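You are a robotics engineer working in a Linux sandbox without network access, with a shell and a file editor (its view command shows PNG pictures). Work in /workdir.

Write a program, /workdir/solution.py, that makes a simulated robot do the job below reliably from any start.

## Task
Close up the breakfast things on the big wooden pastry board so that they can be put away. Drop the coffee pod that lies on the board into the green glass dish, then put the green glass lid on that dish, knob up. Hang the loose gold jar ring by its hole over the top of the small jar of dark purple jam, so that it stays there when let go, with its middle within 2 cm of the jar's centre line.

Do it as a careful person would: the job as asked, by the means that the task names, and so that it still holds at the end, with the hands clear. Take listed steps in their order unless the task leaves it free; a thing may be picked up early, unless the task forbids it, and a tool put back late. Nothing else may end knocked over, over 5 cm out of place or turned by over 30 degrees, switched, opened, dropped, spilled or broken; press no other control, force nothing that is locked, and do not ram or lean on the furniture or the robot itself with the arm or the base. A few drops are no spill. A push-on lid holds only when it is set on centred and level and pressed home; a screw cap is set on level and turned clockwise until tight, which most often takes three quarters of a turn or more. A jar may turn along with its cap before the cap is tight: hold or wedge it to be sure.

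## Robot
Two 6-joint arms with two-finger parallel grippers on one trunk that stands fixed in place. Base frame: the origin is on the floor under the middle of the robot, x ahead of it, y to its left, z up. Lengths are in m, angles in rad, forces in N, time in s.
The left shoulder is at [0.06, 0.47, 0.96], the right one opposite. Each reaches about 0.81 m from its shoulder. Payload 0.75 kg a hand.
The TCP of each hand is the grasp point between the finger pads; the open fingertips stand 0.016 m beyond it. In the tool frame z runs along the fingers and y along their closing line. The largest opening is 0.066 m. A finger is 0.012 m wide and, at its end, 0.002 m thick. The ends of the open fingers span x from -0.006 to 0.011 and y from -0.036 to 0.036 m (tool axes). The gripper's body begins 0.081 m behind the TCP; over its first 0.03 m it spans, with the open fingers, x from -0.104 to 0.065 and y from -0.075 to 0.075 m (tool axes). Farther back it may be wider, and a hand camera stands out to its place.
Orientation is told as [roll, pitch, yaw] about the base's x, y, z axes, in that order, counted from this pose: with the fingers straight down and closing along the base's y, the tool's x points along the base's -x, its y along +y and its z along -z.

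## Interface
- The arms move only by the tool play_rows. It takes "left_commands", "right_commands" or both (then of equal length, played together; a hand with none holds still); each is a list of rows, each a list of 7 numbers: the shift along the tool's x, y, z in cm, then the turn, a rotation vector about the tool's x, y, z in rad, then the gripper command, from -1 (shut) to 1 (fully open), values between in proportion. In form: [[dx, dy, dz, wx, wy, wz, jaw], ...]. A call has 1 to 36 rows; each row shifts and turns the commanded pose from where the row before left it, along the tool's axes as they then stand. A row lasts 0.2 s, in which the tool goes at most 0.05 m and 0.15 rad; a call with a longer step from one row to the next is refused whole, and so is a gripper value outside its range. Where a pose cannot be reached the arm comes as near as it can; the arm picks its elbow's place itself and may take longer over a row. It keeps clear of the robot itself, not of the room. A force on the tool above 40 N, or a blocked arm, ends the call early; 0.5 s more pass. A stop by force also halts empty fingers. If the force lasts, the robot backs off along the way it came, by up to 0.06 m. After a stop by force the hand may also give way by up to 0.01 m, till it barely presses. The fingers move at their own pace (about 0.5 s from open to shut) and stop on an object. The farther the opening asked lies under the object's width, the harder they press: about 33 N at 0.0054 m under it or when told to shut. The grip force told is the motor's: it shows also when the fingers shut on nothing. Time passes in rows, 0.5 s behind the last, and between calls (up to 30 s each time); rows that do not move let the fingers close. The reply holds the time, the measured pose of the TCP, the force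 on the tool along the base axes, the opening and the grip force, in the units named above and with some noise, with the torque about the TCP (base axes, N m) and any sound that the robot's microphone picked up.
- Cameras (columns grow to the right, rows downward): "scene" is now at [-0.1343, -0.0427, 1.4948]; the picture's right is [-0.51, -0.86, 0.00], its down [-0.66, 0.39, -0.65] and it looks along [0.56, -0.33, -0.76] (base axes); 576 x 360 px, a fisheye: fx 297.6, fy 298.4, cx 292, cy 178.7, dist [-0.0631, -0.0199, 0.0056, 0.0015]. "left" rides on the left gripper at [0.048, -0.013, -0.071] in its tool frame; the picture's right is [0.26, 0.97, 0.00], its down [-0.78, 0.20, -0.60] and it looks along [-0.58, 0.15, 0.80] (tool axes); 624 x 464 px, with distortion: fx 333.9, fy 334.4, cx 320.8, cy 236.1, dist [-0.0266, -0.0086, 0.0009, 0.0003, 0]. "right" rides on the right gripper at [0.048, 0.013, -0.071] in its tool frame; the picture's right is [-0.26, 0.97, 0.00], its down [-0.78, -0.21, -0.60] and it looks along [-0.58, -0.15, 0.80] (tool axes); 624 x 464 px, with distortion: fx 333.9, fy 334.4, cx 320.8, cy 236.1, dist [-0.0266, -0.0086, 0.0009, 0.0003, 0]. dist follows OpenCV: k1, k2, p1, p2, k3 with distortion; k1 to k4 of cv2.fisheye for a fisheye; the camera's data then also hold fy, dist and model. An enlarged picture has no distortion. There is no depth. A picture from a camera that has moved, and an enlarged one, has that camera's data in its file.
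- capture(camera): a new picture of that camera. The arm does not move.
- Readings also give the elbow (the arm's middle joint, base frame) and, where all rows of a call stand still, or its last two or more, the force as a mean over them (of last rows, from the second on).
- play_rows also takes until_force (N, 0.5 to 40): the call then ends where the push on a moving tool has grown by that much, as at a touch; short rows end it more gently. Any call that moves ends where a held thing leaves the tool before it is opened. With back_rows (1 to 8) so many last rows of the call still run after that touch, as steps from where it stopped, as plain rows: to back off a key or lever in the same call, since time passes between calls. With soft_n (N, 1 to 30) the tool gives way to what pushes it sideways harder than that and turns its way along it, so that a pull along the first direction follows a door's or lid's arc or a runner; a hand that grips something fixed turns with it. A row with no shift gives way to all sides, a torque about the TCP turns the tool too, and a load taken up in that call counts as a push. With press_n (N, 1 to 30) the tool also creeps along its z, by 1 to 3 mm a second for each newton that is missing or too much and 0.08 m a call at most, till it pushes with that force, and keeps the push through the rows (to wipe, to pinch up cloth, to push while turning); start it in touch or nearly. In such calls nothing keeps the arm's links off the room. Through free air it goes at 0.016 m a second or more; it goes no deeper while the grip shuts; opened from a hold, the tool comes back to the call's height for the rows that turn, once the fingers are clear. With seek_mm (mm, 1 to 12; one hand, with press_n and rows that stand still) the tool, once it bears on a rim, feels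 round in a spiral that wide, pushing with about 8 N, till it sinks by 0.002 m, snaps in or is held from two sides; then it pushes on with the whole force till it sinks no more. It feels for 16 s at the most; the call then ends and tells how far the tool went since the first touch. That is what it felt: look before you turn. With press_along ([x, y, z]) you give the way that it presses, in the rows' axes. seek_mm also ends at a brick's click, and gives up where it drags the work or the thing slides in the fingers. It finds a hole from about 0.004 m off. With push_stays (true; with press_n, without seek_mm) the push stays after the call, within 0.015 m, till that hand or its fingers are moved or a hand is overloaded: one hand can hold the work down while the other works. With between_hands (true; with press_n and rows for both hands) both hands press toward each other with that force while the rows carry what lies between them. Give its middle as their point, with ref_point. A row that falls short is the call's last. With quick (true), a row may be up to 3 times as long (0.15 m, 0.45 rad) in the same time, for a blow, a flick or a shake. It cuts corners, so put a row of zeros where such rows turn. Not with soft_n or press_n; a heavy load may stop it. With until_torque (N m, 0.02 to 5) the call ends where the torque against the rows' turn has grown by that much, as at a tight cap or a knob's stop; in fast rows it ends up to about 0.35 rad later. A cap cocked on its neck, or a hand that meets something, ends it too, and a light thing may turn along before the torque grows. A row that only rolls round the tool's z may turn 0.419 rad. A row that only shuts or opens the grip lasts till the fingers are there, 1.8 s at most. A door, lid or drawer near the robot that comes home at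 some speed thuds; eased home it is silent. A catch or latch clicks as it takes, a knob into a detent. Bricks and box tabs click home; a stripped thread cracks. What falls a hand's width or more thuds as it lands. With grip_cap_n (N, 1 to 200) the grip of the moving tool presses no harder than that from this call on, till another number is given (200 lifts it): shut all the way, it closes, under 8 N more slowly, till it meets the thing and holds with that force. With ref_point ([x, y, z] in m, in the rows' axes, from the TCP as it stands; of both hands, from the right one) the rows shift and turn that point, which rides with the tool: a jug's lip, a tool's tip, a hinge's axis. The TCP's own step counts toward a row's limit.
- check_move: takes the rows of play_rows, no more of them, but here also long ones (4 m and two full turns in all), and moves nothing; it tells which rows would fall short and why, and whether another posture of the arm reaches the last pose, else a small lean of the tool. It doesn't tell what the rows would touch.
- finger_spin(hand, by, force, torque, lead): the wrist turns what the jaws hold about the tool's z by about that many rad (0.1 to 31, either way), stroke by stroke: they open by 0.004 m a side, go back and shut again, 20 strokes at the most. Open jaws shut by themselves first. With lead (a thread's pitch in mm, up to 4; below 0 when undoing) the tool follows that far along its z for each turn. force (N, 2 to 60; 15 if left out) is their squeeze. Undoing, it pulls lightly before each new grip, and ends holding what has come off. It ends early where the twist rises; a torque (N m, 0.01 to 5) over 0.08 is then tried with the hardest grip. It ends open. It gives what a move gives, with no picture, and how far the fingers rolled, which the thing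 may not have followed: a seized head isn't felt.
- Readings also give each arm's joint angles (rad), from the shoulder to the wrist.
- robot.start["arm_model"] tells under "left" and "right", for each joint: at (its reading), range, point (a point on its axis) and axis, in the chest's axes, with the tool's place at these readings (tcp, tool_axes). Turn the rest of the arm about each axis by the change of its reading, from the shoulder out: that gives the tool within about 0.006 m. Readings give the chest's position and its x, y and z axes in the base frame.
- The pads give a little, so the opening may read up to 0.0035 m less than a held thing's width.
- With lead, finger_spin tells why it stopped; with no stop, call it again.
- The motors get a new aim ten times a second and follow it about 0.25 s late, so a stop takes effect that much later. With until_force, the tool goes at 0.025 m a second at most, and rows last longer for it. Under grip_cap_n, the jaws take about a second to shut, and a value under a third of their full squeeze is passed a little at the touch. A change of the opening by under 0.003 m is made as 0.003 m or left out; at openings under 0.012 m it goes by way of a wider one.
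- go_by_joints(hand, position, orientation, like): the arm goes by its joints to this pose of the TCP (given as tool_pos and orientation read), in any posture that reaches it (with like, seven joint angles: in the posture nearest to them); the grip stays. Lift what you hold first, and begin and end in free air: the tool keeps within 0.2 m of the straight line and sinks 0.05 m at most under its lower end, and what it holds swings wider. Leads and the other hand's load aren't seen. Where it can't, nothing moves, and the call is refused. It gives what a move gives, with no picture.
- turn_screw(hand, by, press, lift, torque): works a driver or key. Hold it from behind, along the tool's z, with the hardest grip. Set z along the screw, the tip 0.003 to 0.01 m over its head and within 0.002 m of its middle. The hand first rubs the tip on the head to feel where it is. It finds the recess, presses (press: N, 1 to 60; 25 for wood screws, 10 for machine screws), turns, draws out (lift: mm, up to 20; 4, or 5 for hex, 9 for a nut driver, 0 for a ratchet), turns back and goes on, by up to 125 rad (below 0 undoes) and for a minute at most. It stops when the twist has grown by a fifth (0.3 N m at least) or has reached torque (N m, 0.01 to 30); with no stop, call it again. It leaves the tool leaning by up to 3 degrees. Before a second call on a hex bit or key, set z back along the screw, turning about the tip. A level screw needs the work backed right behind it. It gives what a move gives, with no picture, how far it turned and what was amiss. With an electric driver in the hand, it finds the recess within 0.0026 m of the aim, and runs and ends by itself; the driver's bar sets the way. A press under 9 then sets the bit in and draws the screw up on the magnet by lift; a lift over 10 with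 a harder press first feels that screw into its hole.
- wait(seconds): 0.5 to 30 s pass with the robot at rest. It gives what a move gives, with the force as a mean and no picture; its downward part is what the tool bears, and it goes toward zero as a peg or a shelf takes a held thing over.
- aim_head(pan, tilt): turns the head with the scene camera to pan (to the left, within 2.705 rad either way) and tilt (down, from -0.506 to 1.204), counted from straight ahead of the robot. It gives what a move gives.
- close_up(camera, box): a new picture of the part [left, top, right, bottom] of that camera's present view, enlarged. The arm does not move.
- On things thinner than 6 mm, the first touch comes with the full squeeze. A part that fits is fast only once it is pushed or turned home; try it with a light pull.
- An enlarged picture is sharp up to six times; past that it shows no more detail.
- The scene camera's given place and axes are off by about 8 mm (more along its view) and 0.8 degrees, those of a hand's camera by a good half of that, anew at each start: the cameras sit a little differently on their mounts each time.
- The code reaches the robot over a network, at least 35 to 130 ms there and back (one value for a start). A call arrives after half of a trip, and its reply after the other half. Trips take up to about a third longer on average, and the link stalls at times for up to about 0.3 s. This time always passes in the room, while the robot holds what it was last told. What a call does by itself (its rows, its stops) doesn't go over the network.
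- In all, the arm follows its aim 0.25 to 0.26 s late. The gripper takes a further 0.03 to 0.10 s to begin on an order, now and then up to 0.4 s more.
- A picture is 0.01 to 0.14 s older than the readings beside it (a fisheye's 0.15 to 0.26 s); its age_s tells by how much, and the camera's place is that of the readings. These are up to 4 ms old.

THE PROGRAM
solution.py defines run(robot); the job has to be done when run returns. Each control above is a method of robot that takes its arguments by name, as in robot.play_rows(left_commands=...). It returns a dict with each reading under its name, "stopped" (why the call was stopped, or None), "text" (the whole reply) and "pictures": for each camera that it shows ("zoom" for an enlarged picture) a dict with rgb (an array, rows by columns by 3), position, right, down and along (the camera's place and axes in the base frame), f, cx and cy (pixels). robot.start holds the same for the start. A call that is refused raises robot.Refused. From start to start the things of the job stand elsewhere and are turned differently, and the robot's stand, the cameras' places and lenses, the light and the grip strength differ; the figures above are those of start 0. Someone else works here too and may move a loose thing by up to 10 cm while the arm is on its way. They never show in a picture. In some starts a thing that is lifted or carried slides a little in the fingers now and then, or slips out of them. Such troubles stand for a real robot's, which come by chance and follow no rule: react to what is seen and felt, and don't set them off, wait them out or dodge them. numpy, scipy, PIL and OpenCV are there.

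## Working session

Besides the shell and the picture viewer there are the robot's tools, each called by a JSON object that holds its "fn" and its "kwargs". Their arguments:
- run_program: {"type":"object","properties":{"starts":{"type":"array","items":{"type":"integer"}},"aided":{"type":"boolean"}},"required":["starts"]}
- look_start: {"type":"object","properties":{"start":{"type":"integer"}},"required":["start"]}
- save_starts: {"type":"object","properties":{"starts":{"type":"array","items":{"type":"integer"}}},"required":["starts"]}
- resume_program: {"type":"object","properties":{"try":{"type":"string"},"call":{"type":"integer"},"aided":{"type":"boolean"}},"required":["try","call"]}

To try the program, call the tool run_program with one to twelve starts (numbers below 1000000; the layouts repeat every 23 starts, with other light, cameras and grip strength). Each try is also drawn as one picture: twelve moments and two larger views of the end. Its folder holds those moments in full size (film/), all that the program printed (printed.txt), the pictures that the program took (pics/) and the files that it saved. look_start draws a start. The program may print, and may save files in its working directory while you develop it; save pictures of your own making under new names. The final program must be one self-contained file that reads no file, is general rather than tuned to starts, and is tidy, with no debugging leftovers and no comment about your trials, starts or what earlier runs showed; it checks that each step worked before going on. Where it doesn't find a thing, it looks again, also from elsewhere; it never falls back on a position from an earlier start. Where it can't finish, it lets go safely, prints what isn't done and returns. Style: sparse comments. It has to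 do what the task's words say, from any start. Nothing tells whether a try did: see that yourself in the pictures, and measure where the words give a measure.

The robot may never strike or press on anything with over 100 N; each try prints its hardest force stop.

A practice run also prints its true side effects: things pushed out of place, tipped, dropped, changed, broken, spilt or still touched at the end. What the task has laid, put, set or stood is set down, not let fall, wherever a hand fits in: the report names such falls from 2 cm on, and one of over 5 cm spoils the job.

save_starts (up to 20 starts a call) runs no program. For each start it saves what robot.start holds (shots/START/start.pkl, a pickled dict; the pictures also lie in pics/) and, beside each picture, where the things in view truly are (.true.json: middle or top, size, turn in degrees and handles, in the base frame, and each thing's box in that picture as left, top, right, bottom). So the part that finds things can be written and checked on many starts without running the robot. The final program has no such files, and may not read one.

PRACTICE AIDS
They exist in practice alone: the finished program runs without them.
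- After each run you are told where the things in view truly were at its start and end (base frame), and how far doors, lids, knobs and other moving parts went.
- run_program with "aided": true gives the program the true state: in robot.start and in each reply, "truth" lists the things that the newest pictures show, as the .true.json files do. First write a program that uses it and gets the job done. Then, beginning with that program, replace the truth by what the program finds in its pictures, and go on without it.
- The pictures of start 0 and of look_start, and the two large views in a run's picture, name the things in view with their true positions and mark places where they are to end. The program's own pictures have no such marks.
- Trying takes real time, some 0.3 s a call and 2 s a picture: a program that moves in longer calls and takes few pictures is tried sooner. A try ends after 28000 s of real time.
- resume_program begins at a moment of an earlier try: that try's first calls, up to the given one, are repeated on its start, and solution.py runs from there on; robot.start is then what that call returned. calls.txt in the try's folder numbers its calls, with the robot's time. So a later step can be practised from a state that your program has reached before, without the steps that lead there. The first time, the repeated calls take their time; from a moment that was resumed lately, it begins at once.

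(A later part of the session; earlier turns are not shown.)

{"fn": "run_program", "kwargs": {"starts": [9], "aided": true}}

```text
start 9: the program ran to its end; ended at 1 s after 2 calls; force stops 0; side effects: none; picture: runs/003_start9/film.png
truly, at the start (base frame, m): coffee pod middle [0.475, 0.185, 0.956], turned 0.0 degrees; candy dish middle [0.495, -0.035, 0.967], turned 0.0 degrees; candy dish lid middle [0.495, -0.185, 0.983], turned 0.0 degrees; jar ring middle [0.477, 0.09, 0.942], turned 0.0 degrees; preserve jar middle [0.57, 0.08, 0.98], turned 0.0 degrees; ramekin middle [0.565, 0.195, 0.957], turned 0.0 degrees
truly, at the end (base frame, m): coffee pod middle [0.475, 0.185, 0.956], turned 0.0 degrees; candy dish middle [0.495, -0.035, 0.967], turned 0.0 degrees; candy dish lid middle [0.495, -0.185, 0.983], turned 0.0 degrees; jar ring middle [0.477, 0.09, 0.942], turned 0.0 degrees; preserve jar middle [0.57, 0.08, 0.98], turned 0.0 degrees; ramekin middle [0.565, 0.195, 0.957], turned 0.0 degrees
tool_pos: [0.3003, 0.4699, 1.1568]
left_orientation: [0.002, 0.011, 0.0]
left_force: [0.9, 1.1, 1.2]
left_torque: [-0.12, -0.06, -0.04]
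left_gripper_width: 0.0659
left_finger_force: 0.1
left_joint angles: [0.002, -0.335, 0.0, 1.588, -0.003, 1.899, 0.002]
left_elbow: [0.0182, 0.4699, 1.2631]
right_tool_pos: [0.3001, -0.47, 1.158]
right_orientation: [0.0, 0.005, 0.0]
right_force: [1.7, 1.3, 0.5]
right_torque: [-0.1, -0.03, -0.06]
right_gripper_width: 0.0659
right_finger_force: 0.1
right_joint angles: [0.002, -0.337, 0.0, 1.587, 0.0, 1.899, 0.0]
right_elbow: [0.0172, -0.47, 1.2629]
chest position: [-0.0001, -0.0001, 0.9601]
chest axes: [[1.0, 0.0, 0.0], [0.0, 1.0, 0.0], [0.0, 0.0, 1.0]]
head pan, tilt: [-0.002, 0.749]
dict_keys(['stopped', 'text', 'time', 'left_tool_pos', 'left_orientation', 'left_force', 'left_torque', 'left_gripper_width', 'left_finger_force', 'left_joint angles', 'left_elbow', 'right_tool_pos', 'right_orientation', 'right_force', 'right_torque', 'right_gripper_width', 'right_finger_force', 'right_joint angles', 'right_elbow', 'chest position', 'chest axes', 'head pan, tilt', 'truth', 'pictures']) []
taken
dict_keys(['stopped', 'text', 'taken', 'truth', 'pictures'])
{'position': array([-1.1640e-01, -1.0000e-04,  1.5048e+00]), 'right': array([-0.0016, -1.    ,  0.    ]), 'down': array([-0.6812,  0.0011, -0.7321]), 'along': array([ 0.7321, -0.0012, -0.6812]), 'f': 297.6, 'cx': 292.0, 'cy': 178.7, 'fy': 298.4, 'dist': array([-0.0631, -0.0199,  0.0056,  0.0015]), 'model': 'fisheye', 'age_s': 0.231}
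{'coffee pod': {'name': 'coffee pod', 'centre': [0.475, 0.185, 0.956], 'size': [0.051, 0.048, 0.044], 'yaw': 0.0, 'tilt': 0, 'foot_top_z': [0.934, 0.978]}, 'candy dish': {'name': 'candy dish', 'centre': [0.495, -0.035, 0.967], 'size': [0.148, 0.144, 0.066], 'yaw': 0.0, 'tilt': 0, 'foot_top_z': [0.934, 1.0]}, 'candy dish lid': {'name': 'candy dish lid', 'centre': [0.495, -0.185, 0.983], 'size': [0.142, 0.142, 0.098], 'yaw': 0.0, 'tilt': 0, 'foot_top_z': [0.934, 1.032], 'handles': [[0.495, -0.185, 1.009]]}, 'jar ring': {'name': 'jar ring', 'centre': [0.477, 0.09, 0.942], 'size': [0.069, 0.071, 0.016], 'yaw': 0.0, 'tilt': 0, 'foot_top_z': [0.934, 0.95]}, 'preserve jar': {'name': 'preserve jar', 'centre': [0.57, 0.08, 0.98], 'size': [0.07, 0.067, 0.092], 'yaw': 0.0, 'tilt': 0, 'foot_top_z': [0.934, 1.026]}, 'ramekin': {'name': 'ramekin', 'centre': [0.565, 0.195, 0.957], 'size': [0.086, 0.082, 0.045], 'yaw': 0.0, 'tilt': 0, 'foot_top_z': [0.934, 0.979]}}
```

```bash
cd /workdir; ls -R runs | head -30; cat runs/003_start9/calls.txt; cat > solution.py <<'E'
import numpy as np, pickle, cv2
from scipy.spatial.transform import Rotation as Rot
R0=np.diag([-1.,1,-1])
def Rof(o): return Rot.from_euler('xyz',o).as_matrix()@R0
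def proj(p,X):
    X=np.atleast_2d(X)-p['position']
    c=np.stack([X@p['right'],X@p['down'],X@p['along']],1)
    x,y=c[:,0]/c[:,2],c[:,1]/c[:,2]
    d=p.get('dist')
    if p.get('model')=='fisheye':
        r=np.hypot(x,y);t=np.arctan(r);td=t*(1+d[0]*t**2+d[1]*t**4+d[2]*t**6+d[3]*t**8)
        x,y=x*td/r,y*td/r
    return np.stack([x*p['f']+p['cx'],y*p.get('fy',p['f'])+p['cy']],1)
def run(robot):
    r=robot.aim_head(pan=0.0,tilt=0.75)
    r=robot.capture(camera='scene')
    p=r['pictures']['scene']
    T={t['name']:t for t in r['truth']}
    for n,t in T.items():
        cx,cy=proj(p,np.array(t['centre']))[0]
        r=robot.close_up(camera='scene',box=[int(cx-48),int(cy-30),int(cx+48),int(cy+30)])
        print(n,r['text'],{k:(v if k!='rgb' else v.shape) for k,v in r['pictures']['zoom'].items()})
    def show(r,h):
        print(r['time'],r[h+'_tool_pos'],r[h+'_orientation'],r[h+'_force'],r[h+'_joint angles'],r['stopped'],list(r['pictures']))
    for n,h,dz in [('coffee pod','left',0.12),('jar ring','left',0.13),('preserve jar','left',0.1),('candy dish lid','right',0.1),('candy dish','right',0.12)]:
        c=np.array(T[n]['centre'])
        if n=='candy dish':
            r=robot.go_by_joints(hand='left',position=[0.3,0.47,1.16],orientation=[0,0,0])
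        for pitch,back in [(0,0.06),(-0.5,0.08)]:
            pos=c+[-back,0,dz]
            try:
                r=robot.go_by_joints(hand=h,position=list(pos),orientation=[0,pitch,0])
            except robot.Refused as e:
                print('refused',e); continue
            print(n,pos,pitch); show(r,h)
            r=robot.capture(camera=h)
E
```

```text
runs:
003_start9

runs/003_start9:
calls.txt
film
film.png
pics
printed.txt
solution.py

runs/003_start9/film:
00_0s.png
01_0s.png
02_0s.png
03_1s.png
04_1s.png
05_1s.png
06_1s.png
07_1s.png
08_1s.png
09_1s.png
10_1s.png
11_1s.png

runs/003_start9/pics:
000_left.json
000_left.png
000_right.json
000_right.png
1 1.4 s aim_head
2 1.4 s capture
```

{"fn": "run_program", "kwargs": {"starts": [9], "aided": true}}

```text
start 9: the program ran to its end; ended at 17 s after 27 calls; force stops 0; side effects: none; picture: runs/004_start9/film.png
truly, at the start (base frame, m): coffee pod middle [0.475, 0.185, 0.956], turned 0.0 degrees; candy dish middle [0.495, -0.035, 0.967], turned 0.0 degrees; candy dish lid middle [0.495, -0.185, 0.983], turned 0.0 degrees; jar ring middle [0.477, 0.09, 0.942], turned 0.0 degrees; preserve jar middle [0.57, 0.08, 0.98], turned 0.0 degrees; ramekin middle [0.565, 0.195, 0.957], turned 0.0 degrees
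truly, at the end (base frame, m): coffee pod middle [0.475, 0.185, 0.956], turned 0.0 degrees; candy dish middle [0.495, -0.035, 0.967], turned 0.0 degrees; candy dish lid middle [0.495, -0.185, 0.983], turned 0.0 degrees; jar ring middle [0.477, 0.09, 0.942], turned 0.0 degrees; preserve jar middle [0.57, 0.08, 0.98], turned 0.0 degrees; ramekin middle [0.565, 0.195, 0.957], turned 0.0 degrees; pastry board middle [0.815, 0.002, 0.922], turned -2.0 degrees
.812e-01]), 'f': 1639.4, 'cx': -105.4, 'cy': 363.2, 'age_s': 0.254, 'rgb': (576, 576, 3)}
jar ring 5.82 times; it has an f, cx and cy of its own {'position': array([-0.1164, -0.    ,  1.5048]), 'right': array([-4.e-04, -1.e+00,  0.e+00]), 'down': array([-6.812e-01,  3.000e-04, -7.321e-01]), 'along': array([ 7.321e-01, -3.000e-04, -6.812e-01]), 'f': 1731.3, 'cx': 487.9, 'cy': 274.1, 'age_s': 0.237, 'rgb': (576, 576, 3)}
preserve jar 5.78 times; it has an f, cx and cy of its own {'position': array([-0.1164, -0.    ,  1.5048]), 'right': array([-4.e-04, -1.e+00,  0.e+00]), 'down': array([-6.812e-01,  3.000e-04, -7.321e-01]), 'along': array([ 7.321e-01, -3.000e-04, -6.812e-01]), 'f': 1719.0, 'cx': 458.2, 'cy': 466.8, 'age_s': 0.23, 'rgb': (576, 576, 3)}
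ramekin 5.49 times; it has an f, cx and cy of its own {'position': array([-0.1164, -0.    ,  1.5048]), 'right': array([-4.e-04, -1.e+00,  0.e+00]), 'down': array([-6.812e-01,  3.000e-04, -7.321e-01]), 'along': array([ 7.321e-01, -3.000e-04, -6.812e-01]), 'f': 1634.9, 'cx': 675.2, 'cy': 416.2, 'age_s': 0.256, 'rgb': (576, 576, 3)}
coffee pod [0.415 0.185 1.076] 0
3.3 [0.4135, 0.1884, 1.0696] [0.014, 0.018, 0.0] [-16.4, 12.0, -9.7] [0.672, 0.358, 0.0, 1.049, 0.002, 1.758, 0.672] None []
coffee pod [0.395 0.185 1.076] -0.5
4.7 [0.3972, 0.183, 1.061] [0.028, -0.466, -0.007] [11.5, -13.9, 5.7] [0.867, 0.079, 0.0, 1.541, -0.387, 1.251, 0.939] None []
jar ring [0.417 0.09  1.072] 0
6.9 [0.4152, 0.0906, 1.0629] [0.012, 0.009, 0.002] [-15.8, 15.9, -8.6] [0.82, 0.777, 0.0, 0.346, -0.002, 2.035, 0.82] None []
jar ring [0.397 0.09  1.072] -0.5
8.7 [0.3995, 0.0868, 1.0503] [0.041, -0.469, -0.016] [13.0, -19.6, 7.6] [1.002, 0.367, 0.0, 1.173, -0.419, 1.384, 1.028] None []
refused it found no way there; nothing moved
preserve jar [0.49 0.08 1.08] -0.5
10.2 [0.4889, 0.0786, 1.0703] [0.019, -0.487, -0.009] [-19.5, 24.0, -13.8] [0.866, 0.656, 0.0, 0.627, -0.374, 1.543, 0.812] None []
candy dish lid [ 0.435 -0.185  1.083] 0
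11.9 [0.434, -0.1872, 1.0776] [-0.009, 0.012, 0.0] [-16.2, -12.0, -8.5] [0.648, 0.433, 0.0, 0.901, 0.002, 1.822, 0.646] None []
candy dish lid [ 0.415 -0.185  1.083] -0.5
13.3 [0.4174, -0.1825, 1.0649] [-0.031, -0.462, 0.012] [12.9, 12.5, 5.5] [0.829, 0.127, 0.0, 1.464, -0.37, 1.264, 0.885] None []
refused it found no way there; nothing moved
candy dish [ 0.415 -0.035  1.087] -0.5
16.9 [0.415, -0.0359, 1.0802] [-0.016, -0.487, 0.011] [-12.7, -23.7, -11.8] [1.03, 0.614, 0.0, 0.667, -0.419, 1.602, 0.955] None []
```

```bash
cd /workdir; ls runs/004_start9/pics; python3 -c "
from PIL import Image
import glob
f=sorted(glob.glob('runs/004_start9/pics/*zoom.png'))
im=Image.new('RGB',(576*3,576*2))
for i,x in enumerate(f): im.paste(Image.open(x),((i%3)*576,(i//3)*576))
im.save('pics/a.png')
f=sorted(glob.glob('runs/004_start9/pics/*left.png')+glob.glob('runs/004_start9/pics/*right.png'))[2:]
im=Image.new('RGB',(624*3,464*3))
for i,x in enumerate(f): im.paste(Image.open(x),((i%3)*624,(i//3)*464))
im.save('pics/b.png')
"
```

```text
000_left.json
000_left.png
000_right.json
000_right.png
000_scene.json
000_scene.png
002_scene.json
002_scene.png
003_zoom.json
003_zoom.png
004_zoom.json
004_zoom.png
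005_zoom.json
005_zoom.png
006_zoom.json
006_zoom.png
007_zoom.json
007_zoom.png
008_zoom.json
008_zoom.png
010_left.json
010_left.png
012_left.json
012_left.png
015_left.json
015_left.png
017_left.json
017_left.png
020_left.json
020_left.png
022_right.json
022_right.png
025_right.json
025_right.png
030_right.json
030_right.png
```

View /workdir/pics/a.png

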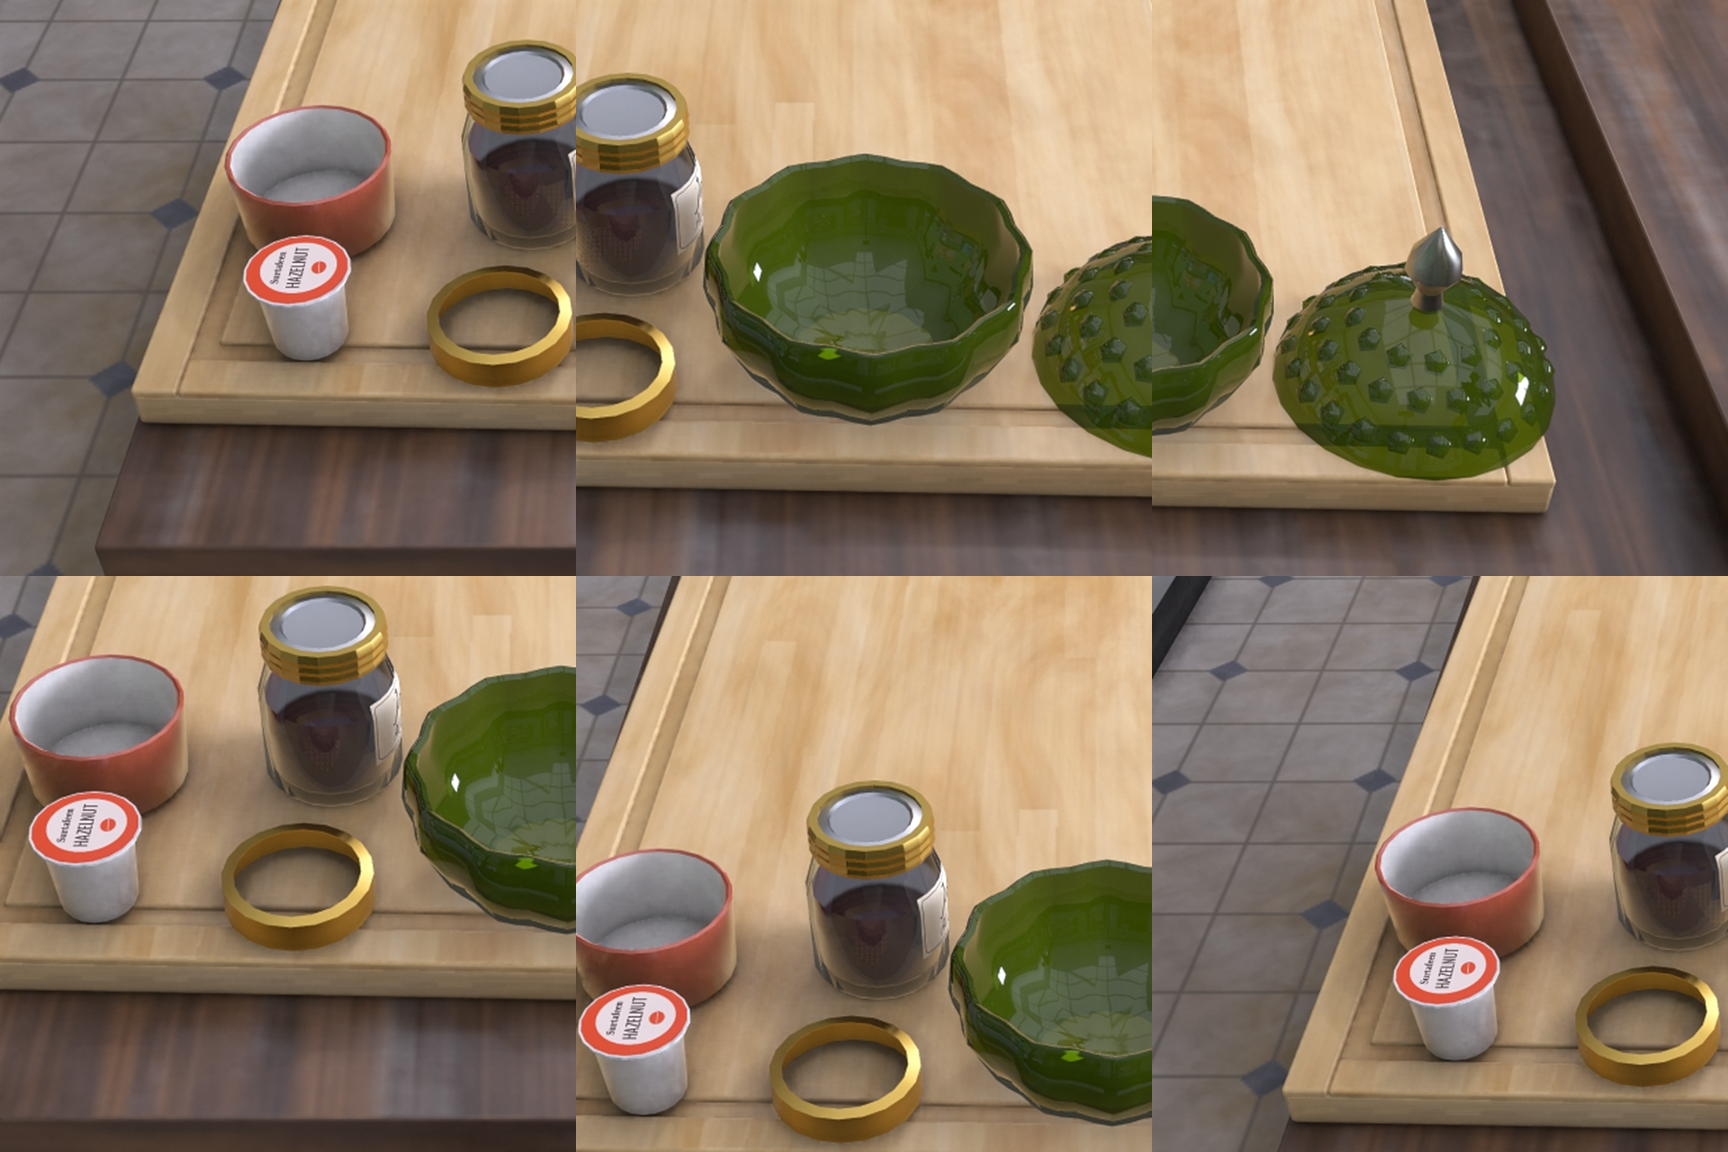

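View /workdir/pics/b.png

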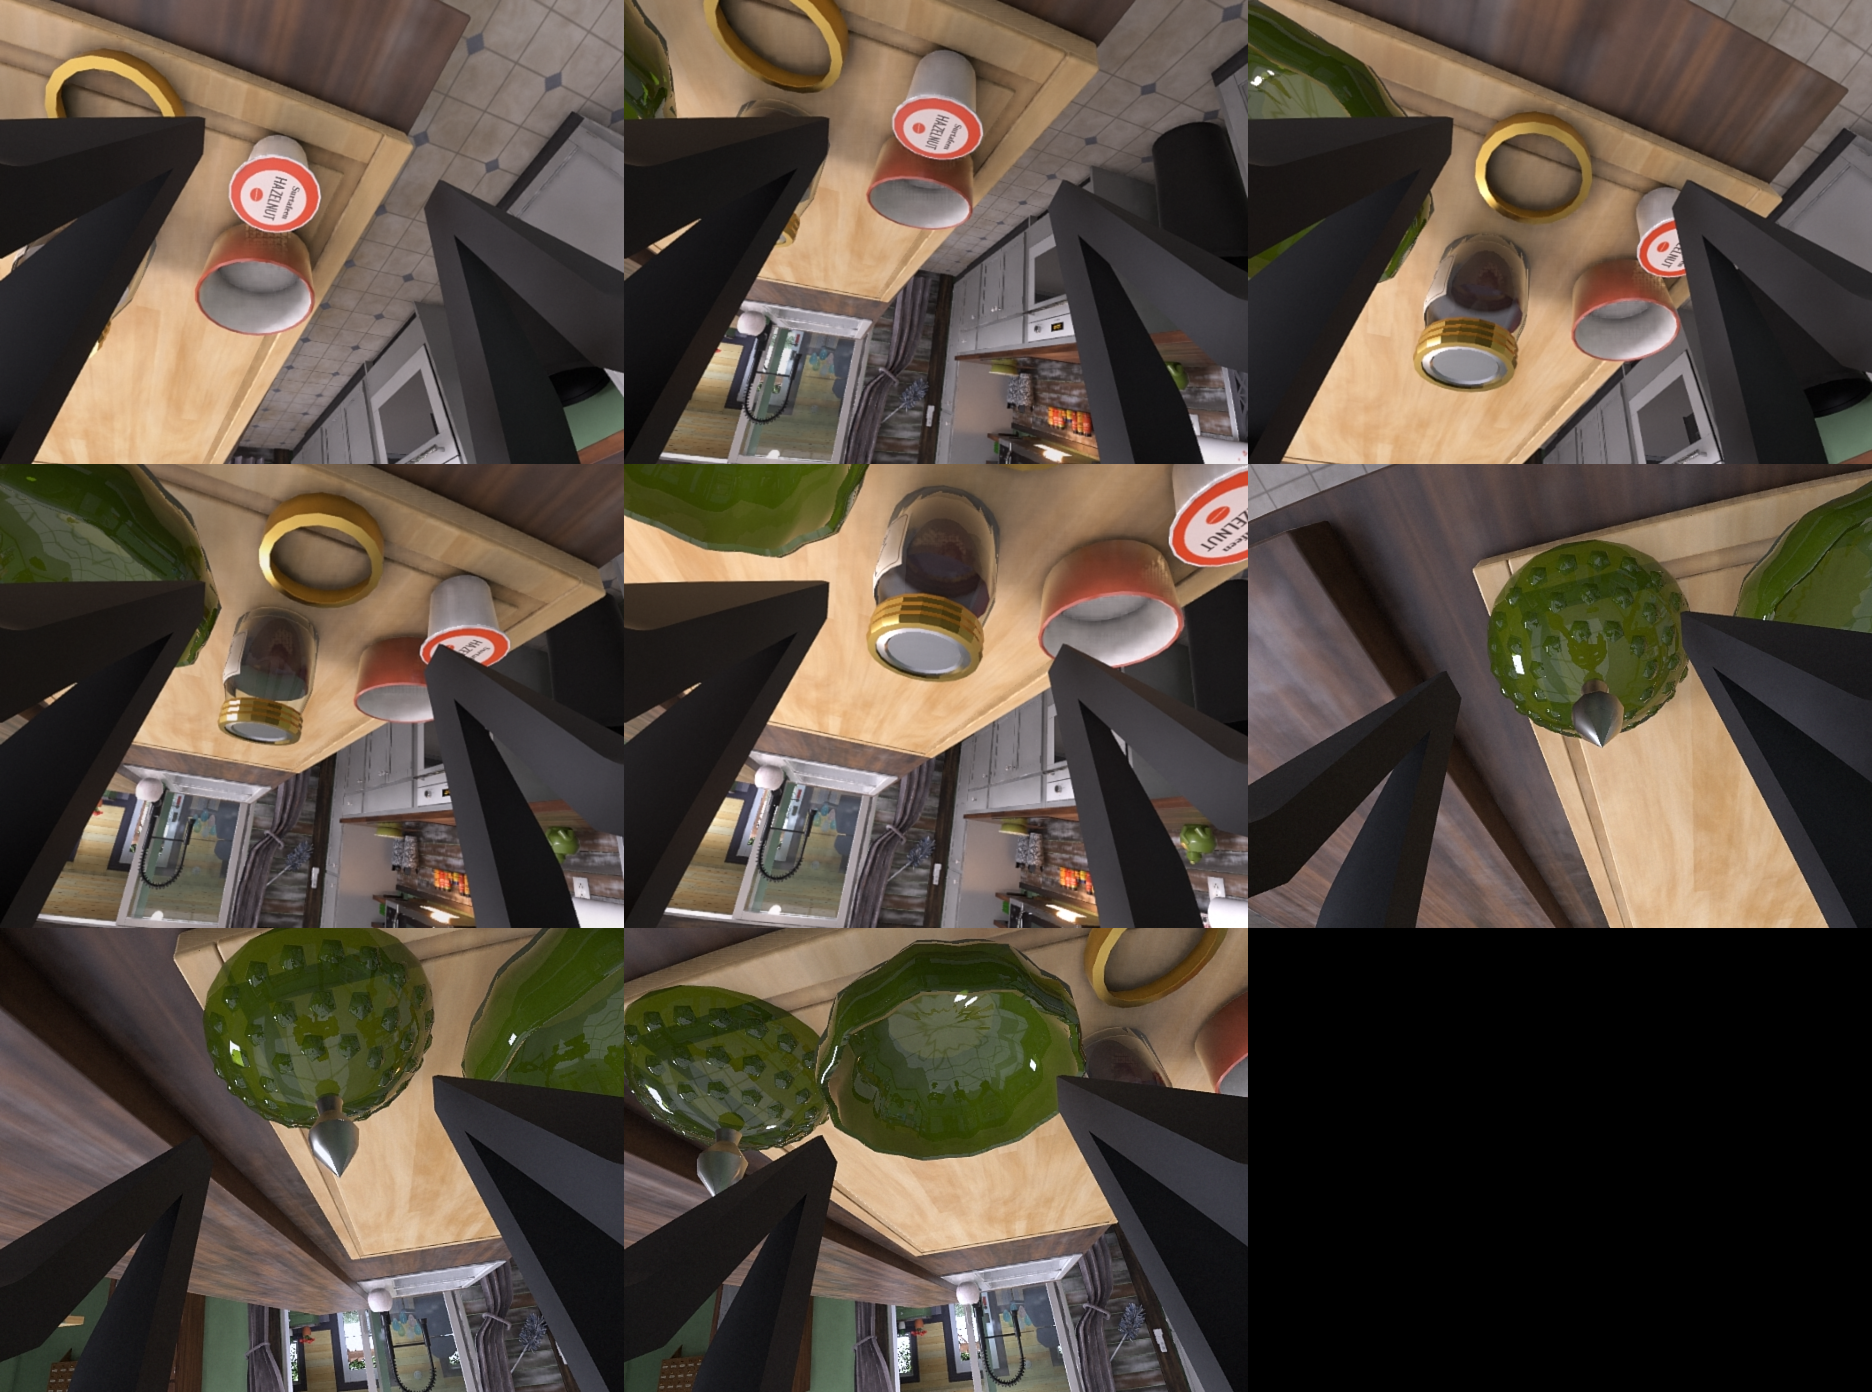

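View /workdir/runs/004_start9/film.png

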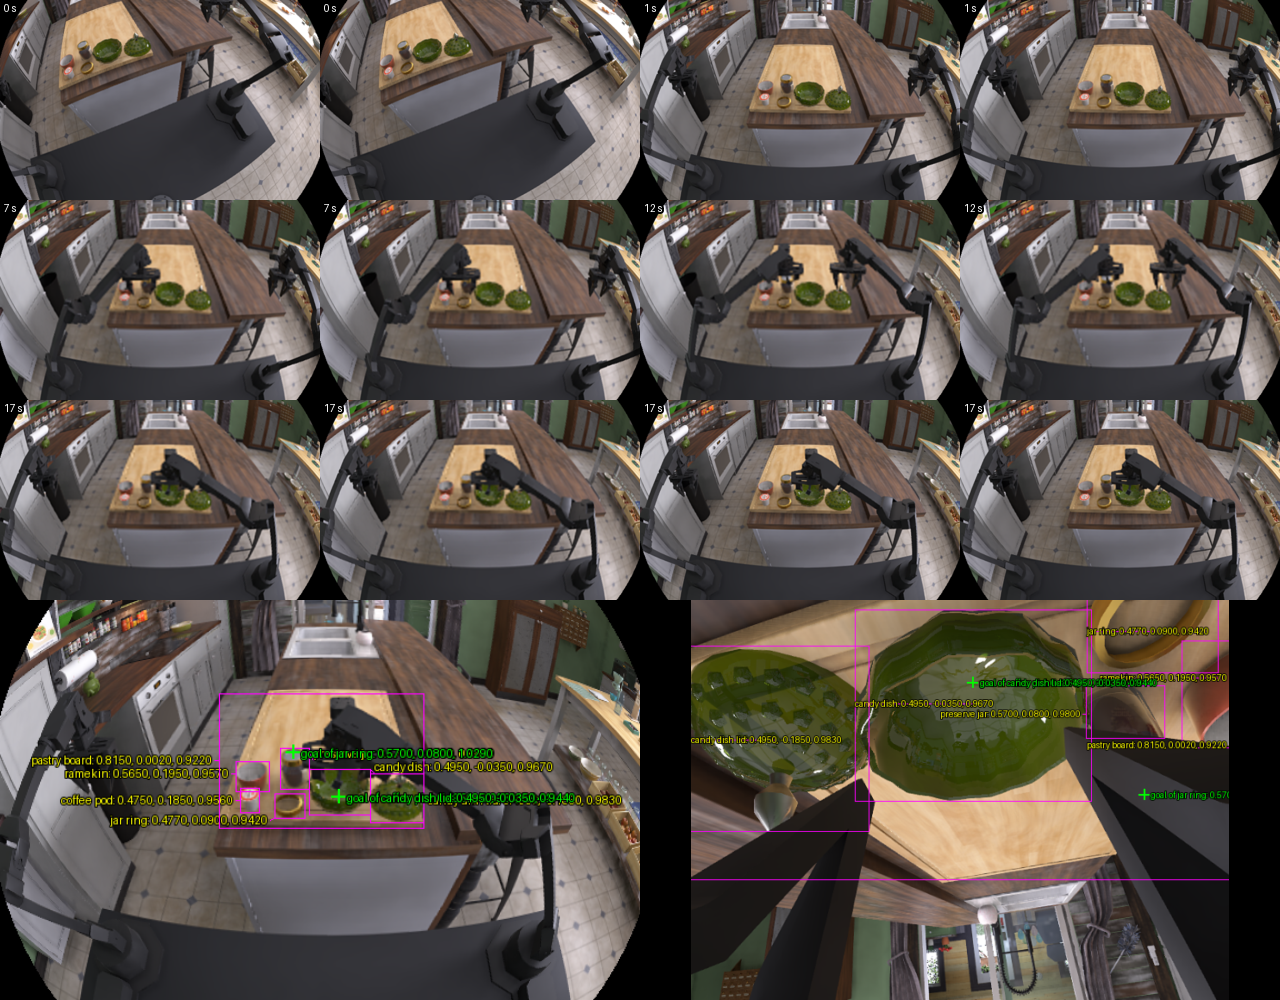

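```bash
cd /workdir; cat > solution.py <<'E'
import numpy as np, pickle, cv2
from scipy.spatial.transform import Rotation as Rot
R0=np.diag([-1.,1,-1])
def run(robot):
    def show(tag,r,h='left'):
        print(tag,r['time'],r[h+'_tool_pos'],r[h+'_orientation'],r[h+'_force'],r[h+'_gripper_width'],r[h+'_finger_force'],r['stopped'],list(r['pictures']))
    r=robot.go_by_joints(hand='left',position=[0.42,0.25,1.1],orientation=[0,0,0]); show('go',r)
    print(r['text'])
    for i in range(3):
        r=robot.play_rows(left_commands=[[0,0,0,0,0,0,1]]); show('zero',r)
    print(r['text'])
    r=robot.wait(seconds=2); show('wait',r)
    for i in range(8):
        r=robot.play_rows(left_commands=[[0,0,-0.2,0,0,0,1]]); show('up2',r)
    for i in range(10):
        r=robot.play_rows(left_commands=[[0,0,0.2,0,0,0,1]]); show('down2',r)
    for i in range(8):
        r=robot.play_rows(left_commands=[[0,0.2,0,0,0,0,1]]); show('y+2',r)
    for i in range(10):
        r=robot.play_rows(left_commands=[[0,-0.2,0,0,0,0,1]]); show('y-2',r)
    for i in range(2):
        r=robot.play_rows(left_commands=[[0,0,1,0,0,0,1]]*4); show('z+40',r)
        r=robot.play_rows(left_commands=[[0,0,-1,0,0,0,1]]*4); show('z-40',r)
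    r=robot.check_move(left_commands=[[-30,0,0,0,0,0,1]]); print(r)
    for j in [0.5,0,-0.5,-1,1]:
        r=robot.play_rows(left_commands=[[0,0,0,0,0,0,j]]); show('jaw %g'%j,r)
        robot.capture(camera='left')
E
```

```text
(no output)
```

{"fn": "run_program", "kwargs": {"starts": [9]}}

```text
start 9: the program ran to its end; ended at 45 s after 56 calls; force stops 0; side effects: none; picture: runs/005_start9/film.png
truly, at the start (base frame, m): coffee pod middle [0.475, 0.185, 0.956], turned 0.0 degrees; candy dish middle [0.495, -0.035, 0.967], turned 0.0 degrees; candy dish lid middle [0.495, -0.185, 0.983], turned 0.0 degrees; jar ring middle [0.477, 0.09, 0.942], turned 0.0 degrees; preserve jar middle [0.57, 0.08, 0.98], turned 0.0 degrees; ramekin middle [0.565, 0.195, 0.957], turned 0.0 degrees
truly, at the end (base frame, m): coffee pod middle [0.475, 0.185, 0.956], turned 0.0 degrees; candy dish middle [0.495, -0.035, 0.967], turned 0.0 degrees; candy dish lid middle [0.495, -0.185, 0.983], turned 0.0 degrees; jar ring middle [0.477, 0.09, 0.942], turned 0.0 degrees; preserve jar middle [0.57, 0.08, 0.98], turned 0.0 degrees; ramekin middle [0.565, 0.195, 0.957], turned 0.0 degrees
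] [19.4, -11.1, 9.6] 0.0659 0.1 None []
y+2 24.5 [0.4235, 0.2586, 1.0809] [0.019, 0.032, 0.002] [19.1, -11.7, 8.8] 0.0659 0.1 None []
y+2 25.3 [0.4231, 0.261, 1.0811] [0.019, 0.032, 0.002] [17.5, -12.0, 10.4] 0.0659 0.1 None []
y+2 26.1 [0.4234, 0.2627, 1.081] [0.019, 0.033, 0.002] [18.6, -10.8, 9.6] 0.0659 0.0 None []
y-2 26.8 [0.4234, 0.2627, 1.081] [0.019, 0.033, 0.002] [13.8, -8.1, 6.3] 0.0659 0.0 None []
y-2 27.6 [0.4227, 0.2619, 1.0812] [0.019, 0.033, 0.002] [4.2, -0.9, -0.8] 0.0659 0.0 None []
y-2 28.3 [0.4219, 0.2601, 1.0812] [0.019, 0.032, 0.002] [-3.9, 3.3, -8.1] 0.0659 0.1 None []
y-2 29.1 [0.4214, 0.2581, 1.0822] [0.018, 0.028, 0.002] [-8.4, 5.8, -10.7] 0.0659 0.1 None []
y-2 29.8 [0.4208, 0.2558, 1.0839] [0.016, 0.024, 0.002] [-10.4, 6.8, -11.1] 0.0659 0.1 None []
y-2 30.6 [0.4207, 0.2547, 1.085] [0.014, 0.021, 0.002] [-11.7, 6.7, -11.4] 0.0659 0.1 None []
y-2 31.4 [0.4204, 0.2527, 1.0875] [0.01, 0.016, 0.0] [-14.2, 8.5, -11.5] 0.0659 0.0 None []
y-2 32.1 [0.4197, 0.251, 1.0889] [0.009, 0.014, 0.002] [-15.2, 9.7, -12.2] 0.0659 0.1 None []
y-2 32.9 [0.4198, 0.249, 1.0901] [0.007, 0.011, 0.002] [-17.2, 11.5, -12.4] 0.0659 0.1 None []
y-2 33.6 [0.42, 0.2469, 1.0898] [0.007, 0.011, 0.002] [-17.5, 11.6, -12.5] 0.0659 0.1 None []
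z+40 35.0 [0.4218, 0.2457, 1.0463] [0.014, 0.021, 0.002] [13.2, -7.5, 7.4] 0.0659 0.0 None []
z-40 36.3 [0.4198, 0.2472, 1.0884] [0.009, 0.014, 0.002] [-15.0, 10.0, -11.8] 0.0659 0.1 None []
z+40 37.7 [0.4213, 0.2458, 1.0459] [0.016, 0.023, 0.002] [13.2, -7.6, 7.0] 0.0659 0.0 None []
z-40 39.1 [0.4197, 0.247, 1.0874] [0.009, 0.014, 0.002] [-14.8, 10.5, -11.5] 0.0659 0.1 None []
{'stopped': None, 'text': 'left hand would fall short: row 1 (row 1: joint 5 at its end (1 is at the shoulder); short by 0.208 m and 0.0 rad; no clear posture reaches the last pose from here)', 'left hand would fall short': 'row 1 (row 1: joint 5 at its end (1 is at the shoulder); short by 0.208 m and 0.0 rad; no clear posture reaches the last pose from here)', 'pictures': {}}
jaw 0.5 40.1 [0.4198, 0.2467, 1.0892] [0.009, 0.012, 0.001] [-16.5, 11.0, -11.9] 0.0499 0.1 None []
jaw 0 41.3 [0.4197, 0.2466, 1.0892] [0.009, 0.012, 0.001] [-11.6, 7.6, -6.9] 0.033 0.0 None []
jaw -0.5 42.3 [0.4196, 0.2465, 1.0892] [0.009, 0.012, 0.001] [-12.3, 7.8, -8.3] 0.017 0.0 None []
jaw -1 43.3 [0.4195, 0.2463, 1.0892] [0.009, 0.012, 0.001] [-11.6, 8.7, -7.3] 0.0 19.7 None []
jaw 1 44.6 [0.4195, 0.2463, 1.0893] [0.009, 0.012, 0.0] [-12.5, 8.5, -7.4] 0.0656 0.1 None []
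```

```bash
cd /workdir; cat $(ls -d runs/* | tail -1)/printed.txt | cut -c1-700
```

```text
go 1.4 [0.4177, 0.2528, 1.0938] [0.012, 0.019, 0.0] [-16.0, 10.3, -9.5] 0.0659 0.1 None []
time: 1.4
left_tool_pos: [0.4177, 0.2528, 1.0938]
left_orientation: [0.012, 0.019, 0.0]
left_force: [-16.0, 10.3, -9.5]
left_torque: [0.25, 0.32, -0.02]
left_gripper_width: 0.0659
left_finger_force: 0.1
left_joint angles: [0.546, 0.237, 0.0, 1.147, 0.0, 1.78, 0.546]
left_elbow: [0.1701, 0.4029, 1.2381]
right_tool_pos: [0.3001, -0.47, 1.158]
right_orientation: [0.0, 0.005, 0.0]
right_force: [1.8, 1.1, 1.8]
right_torque: [-0.08, -0.04, -0.1]
right_gripper_width: 0.0659
right_finger_force: 0.0
right_joint angles: [0.002, -0.337, 0.0, 1.587, 0.0, 1.899, 0.0]
right_elbow: [0.0172, -0.47, 1.2629]
chest position: [-0.0001, -0.0001, 0.9601]
chest axes: [[1.0, -0.0001, 0.0], [0.0001, 1.0, 0.0], [0.0, 0.0, 1.0]]
head pan, tilt: [-0.433, 1.031]
zero 2.2 [0.4182, 0.2517, 1.0938] [0.01, 0.017, 0.0] [-15.6, 11.0, -10.4] 0.0659 0.1 None []
zero 3.0 [0.4182, 0.2517, 1.0938] [0.01, 0.017, 0.0] [-15.4, 10.4, -10.2] 0.0659 0.1 None []
zero 3.7 [0.4182, 0.2517, 1.0938] [0.01, 0.017, 0.0] [-16.0, 11.0, -10.7] 0.0659 0.1 None []
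time: 3.7
left_tool_pos: [0.4182, 0.2517, 1.0938]
left_orientation: [0.01, 0.017, 0.0]
left_force: [-16.0, 11.0, -10.7]
left_mean force: [-15.85, 10.33, -10.15]
left_torque: [0.21, 0.26, 0.04]
left_gripper_width: 0.0659
left_finger_force: 0.1
left_joint angles: [0.546, 0.239, 0.0, 1.143, 0.0, 1.78, 0.546]
left_elbow: [0.1701, 0.4031, 1.237]
right_tool_pos: [0.3001, -0.4699, 1.158]
right_orientation: [0.0, 0.005, 0.0]
right_force: [1.4, 0.4, 0.5]
right_mean force: [1.02, 0.85, 1.24]
right_torque: [-0.12, -0.02, -0.03]
right_gripper_width: 0.0659
right_finger_force: 0.0
right_joint angles: [0.0, -0.337, 0.0, 1.587, 0.0, 1.899, 0.0]
right_elbow: [0.0172, -0.47, 1.2629]
left joints allow a turn about the tool's z of: [3.491, -2.443]
chest position: [-0.0001, -0.0001, 0.9601]
chest axes: [[1.0, 0.0, 0.0], [0.0, 1.0, 0.0], [0.0, 0.0, 1.0]]
head pan, tilt: [-0.433, 1.031]
wait 6.3 [0.4182, 0.2517, 1.0938] [0.01, 0.017, 0.0] [-16.2, 10.1, -10.7] 0.0659 0.1 None []
up2 7.0 [0.4198, 0.2511, 1.0958] [0.009, 0.013, 0.0] [-16.4, 11.0, -12.0] 0.0659 0.0 None []
up2 7.8 [0.4195, 0.2513, 1.0977] [0.007, 0.013, 0.0] [-16.6, 10.6, -11.8] 0.0659 0.0 None []
up2 8.5 [0.4201, 0.2508, 1.0998] [0.007, 0.011, 0.0] [-16.8, 11.3, -12.7] 0.0659 0.1 None []
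up2 9.3 [0.4204, 0.251, 1.1016] [0.007, 0.011, 0.0] [-16.8, 10.6, -13.0] 0.0659 0.0 None []
up2 10.1 [0.4199, 0.2511, 1.1032] [0.009, 0.013, 0.002] [-16.3, 10.7, -12.8] 0.0659 0.0 None []
up2 10.8 [0.4202, 0.2509, 1.1054] [0.007, 0.013, 0.002] [-16.8, 11.6, -13.6] 0.0659 0.1 None []
up2 11.6 [0.4206, 0.2506, 1.1073] [0.007, 0.011, 0.002] [-13.8, 9.8, -11.9] 0.0659 0.1 None []
up2 12.4 [0.4198, 0.2509, 1.1094] [0.007, 0.011, 0.002] [-17.6, 10.3, -13.0] 0.0659 0.0 None []
down2 13.2 [0.4201, 0.2507, 1.1097] [0.007, 0.011, 0.002] [-4.1, 2.7, -0.2] 0.0659 0.2 None []
down2 13.9 [0.4213, 0.2503, 1.1085] [0.005, 0.007, 0.002] [6.5, -3.6, 9.7] 0.0659 0.0 None []
down2 14.7 [0.4215, 0.2503, 1.1061] [0.007, 0.009, 0.001] [8.0, -3.1, 8.9] 0.0659 0.1 None []
down2 15.4 [0.4217, 0.2498, 1.1034] [0.007, 0.01, 0.0] [8.5, -3.9, 10.4] 0.0659 0.0 None []
down2 16.2 [0.4221, 0.2497, 1.1005] [0.009, 0.012, 0.0] [9.1, -5.0, 9.4] 0.0659 0.0 None []
down2 17.0 [0.4221, 0.2496, 1.0965] [0.011, 0.016, 0.002] [10.6, -5.1, 9.6] 0.0659 0.1 None []
down2 17.7 [0.422, 0.2494, 1.0941] [0.011, 0.018, 0.002] [12.2, -6.8, 9.9] 0.0659 0.0 None []
down2 18.5 [0.4222, 0.2493, 1.0914] [0.012, 0.019, 0.002] [12.7, -7.2, 9.6] 0.0659 0.0 None []
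down2 19.2 [0.4222, 0.2493, 1.0886] [0.012, 0.019, 0.0] [13.2, -8.0, 8.9] 0.0659 0.2 None []
down2 20.0 [0.4226, 0.249, 1.0874] [0.012, 0.019, 0.0] [12.3, -7.6, 9.9] 0.0659 0.0 None []
y+2 20.8 [0.4225, 0.2498, 1.0856] [0.014, 0.023, 0.002] [13.7, -10.0, 10.4] 0.0659 0.0 None []
y+2 21.5 [0.4227, 0.2514, 1.0818] [0.018, 0.028, 0.002] [17.1, -11.4, 9.4] 0.0659 0.0 None []
y+2 22.3 [0.4231, 0.2528, 1.0805] [0.019, 0.032, 0.002] [18.0, -11.4, 9.9] 0.0659 0.1 None []
y+2 23.0 [0.4233, 0.2544, 1.0802] [0.019, 0.032, 0.002] [19.5, -12.1, 9.9] 0.0659 0.1 None []
y+2 23.8 [0.4232, 0.2564, 1.0813] [0.019, 0.032, 0.002] [19.4, -11.1, 9.6] 0.0659 0.1 None []
y+2 24.5 [0.4235, 0.2586, 1.0809] [0.019, 0.032, 0.002] [19.1, -11.7, 8.8] 0.0659 0.1 None []
y+2 25.3 [0.4231, 0.261, 1.0811] [0.019, 0.032, 0.002] [17.5, -12.0, 10.4] 0.0659 0.1 None []
y+2 26.1 [0.4234, 0.2627, 1.081] [0.019, 0.033, 0.002] [18.6, -10.8, 9.6] 0.0659 0.0 None []
y-2 26.8 [0.4234, 0.2627, 1.081] [0.019, 0.033, 0.002] [13.8, -8.1, 6.3] 0.0659 0.0 None []
y-2 27.6 [0.4227, 0.2619, 1.0812] [0.019, 0.033, 0.002] [4.2, -0.9, -0.8] 0.0659 0.0 None []
y-2 28.3 [0.4219, 0.2601, 1.0812] [0.019, 0.032, 0.002] [-3.9, 3.3, -8.1] 0.0659 0.1 None []
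y-2 29.1 [0.4214, 0.2581, 1.0822] [0.018, 0.028, 0.002] [-8.4, 5.8, -10.7] 0.0659 0.1 None []
y-2 29.8 [0.4208, 0.2558, 1.0839] [0.016, 0.024, 0.002] [-10.4, 6.8, -11.1] 0.0659 0.1 None []
y-2 30.6 [0.4207, 0.2547, 1.085] [0.014, 0.021, 0.002] [-11.7, 6.7, -11.4] 0.0659 0.1 None []
y-2 31.4 [0.4204, 0.2527, 1.0875] [0.01, 0.016, 0.0] [-14.2, 8.5, -11.5] 0.0659 0.0 None []
y-2 32.1 [0.4197, 0.251, 1.0889] [0.009, 0.014, 0.002] [-15.2, 9.7, -12.2] 0.0659 0.1 None []
y-2 32.9 [0.4198, 0.249, 1.0901] [0.007, 0.011, 0.002] [-17.2, 11.5, -12.4] 0.0659 0.1 None []
y-2 33.6 [0.42, 0.2469, 1.0898] [0.007, 0.011, 0.002] [-17.5, 11.6, -12.5] 0.0659 0.1 None []
z+40 35.0 [0.4218, 0.2457, 1.0463] [0.014, 0.021, 0.002] [13.2, -7.5, 7.4] 0.0659 0.0 None []
z-40 36.3 [0.4198, 0.2472, 1.0884] [0.009, 0.014, 0.002] [-15.0, 10.0, -11.8] 0.0659 0.1 None []
z+40 37.7 [0.4213, 0.2458, 1.0459] [0.016, 0.023, 0.002] [13.2, -7.6, 7.0] 0.0659 0.0 None []
z-40 39.1 [0.4197, 0.247, 1.0874] [0.009, 0.014, 0.002] [-14.8, 10.5, -11.5] 0.0659 0.1 None []
{'stopped': None, 'text': 'left hand would fall short: row 1 (row 1: joint 5 at its end (1 is at the shoulder); short by 0.208 m and 0.0 rad; no clear posture reaches the last pose from here)', 'left hand would fall short': 'row 1 (row 1: joint 5 at its end (1 is at the shoulder); short by 0.208 m and 0.0 rad; no clear posture reaches the last pose from here)', 'pictures': {}}
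jaw 0.5 40.1 [0.4198, 0.2467, 1.0892] [0.009, 0.012, 0.001] [-16.5, 11.0, -11.9] 0.0499 0.1 None []
jaw 0 41.3 [0.4197, 0.2466, 1.0892] [0.009, 0.012, 0.001] [-11.6, 7.6, -6.9] 0.033 0.0 None []
jaw -0.5 42.3 [0.4196, 0.2465, 1.0892] [0.009, 0.012, 0.001] [-12.3, 7.8, -8.3] 0.017 0.0 None []
jaw -1 43.3 [0.4195, 0.2463, 1.0892] [0.009, 0.012, 0.001] [-11.6, 8.7, -7.3] 0.0 19.7 None []
jaw 1 44.6 [0.4195, 0.2463, 1.0893] [0.009, 0.012, 0.0] [-12.5, 8.5, -7.4] 0.0656 0.1 None []
```

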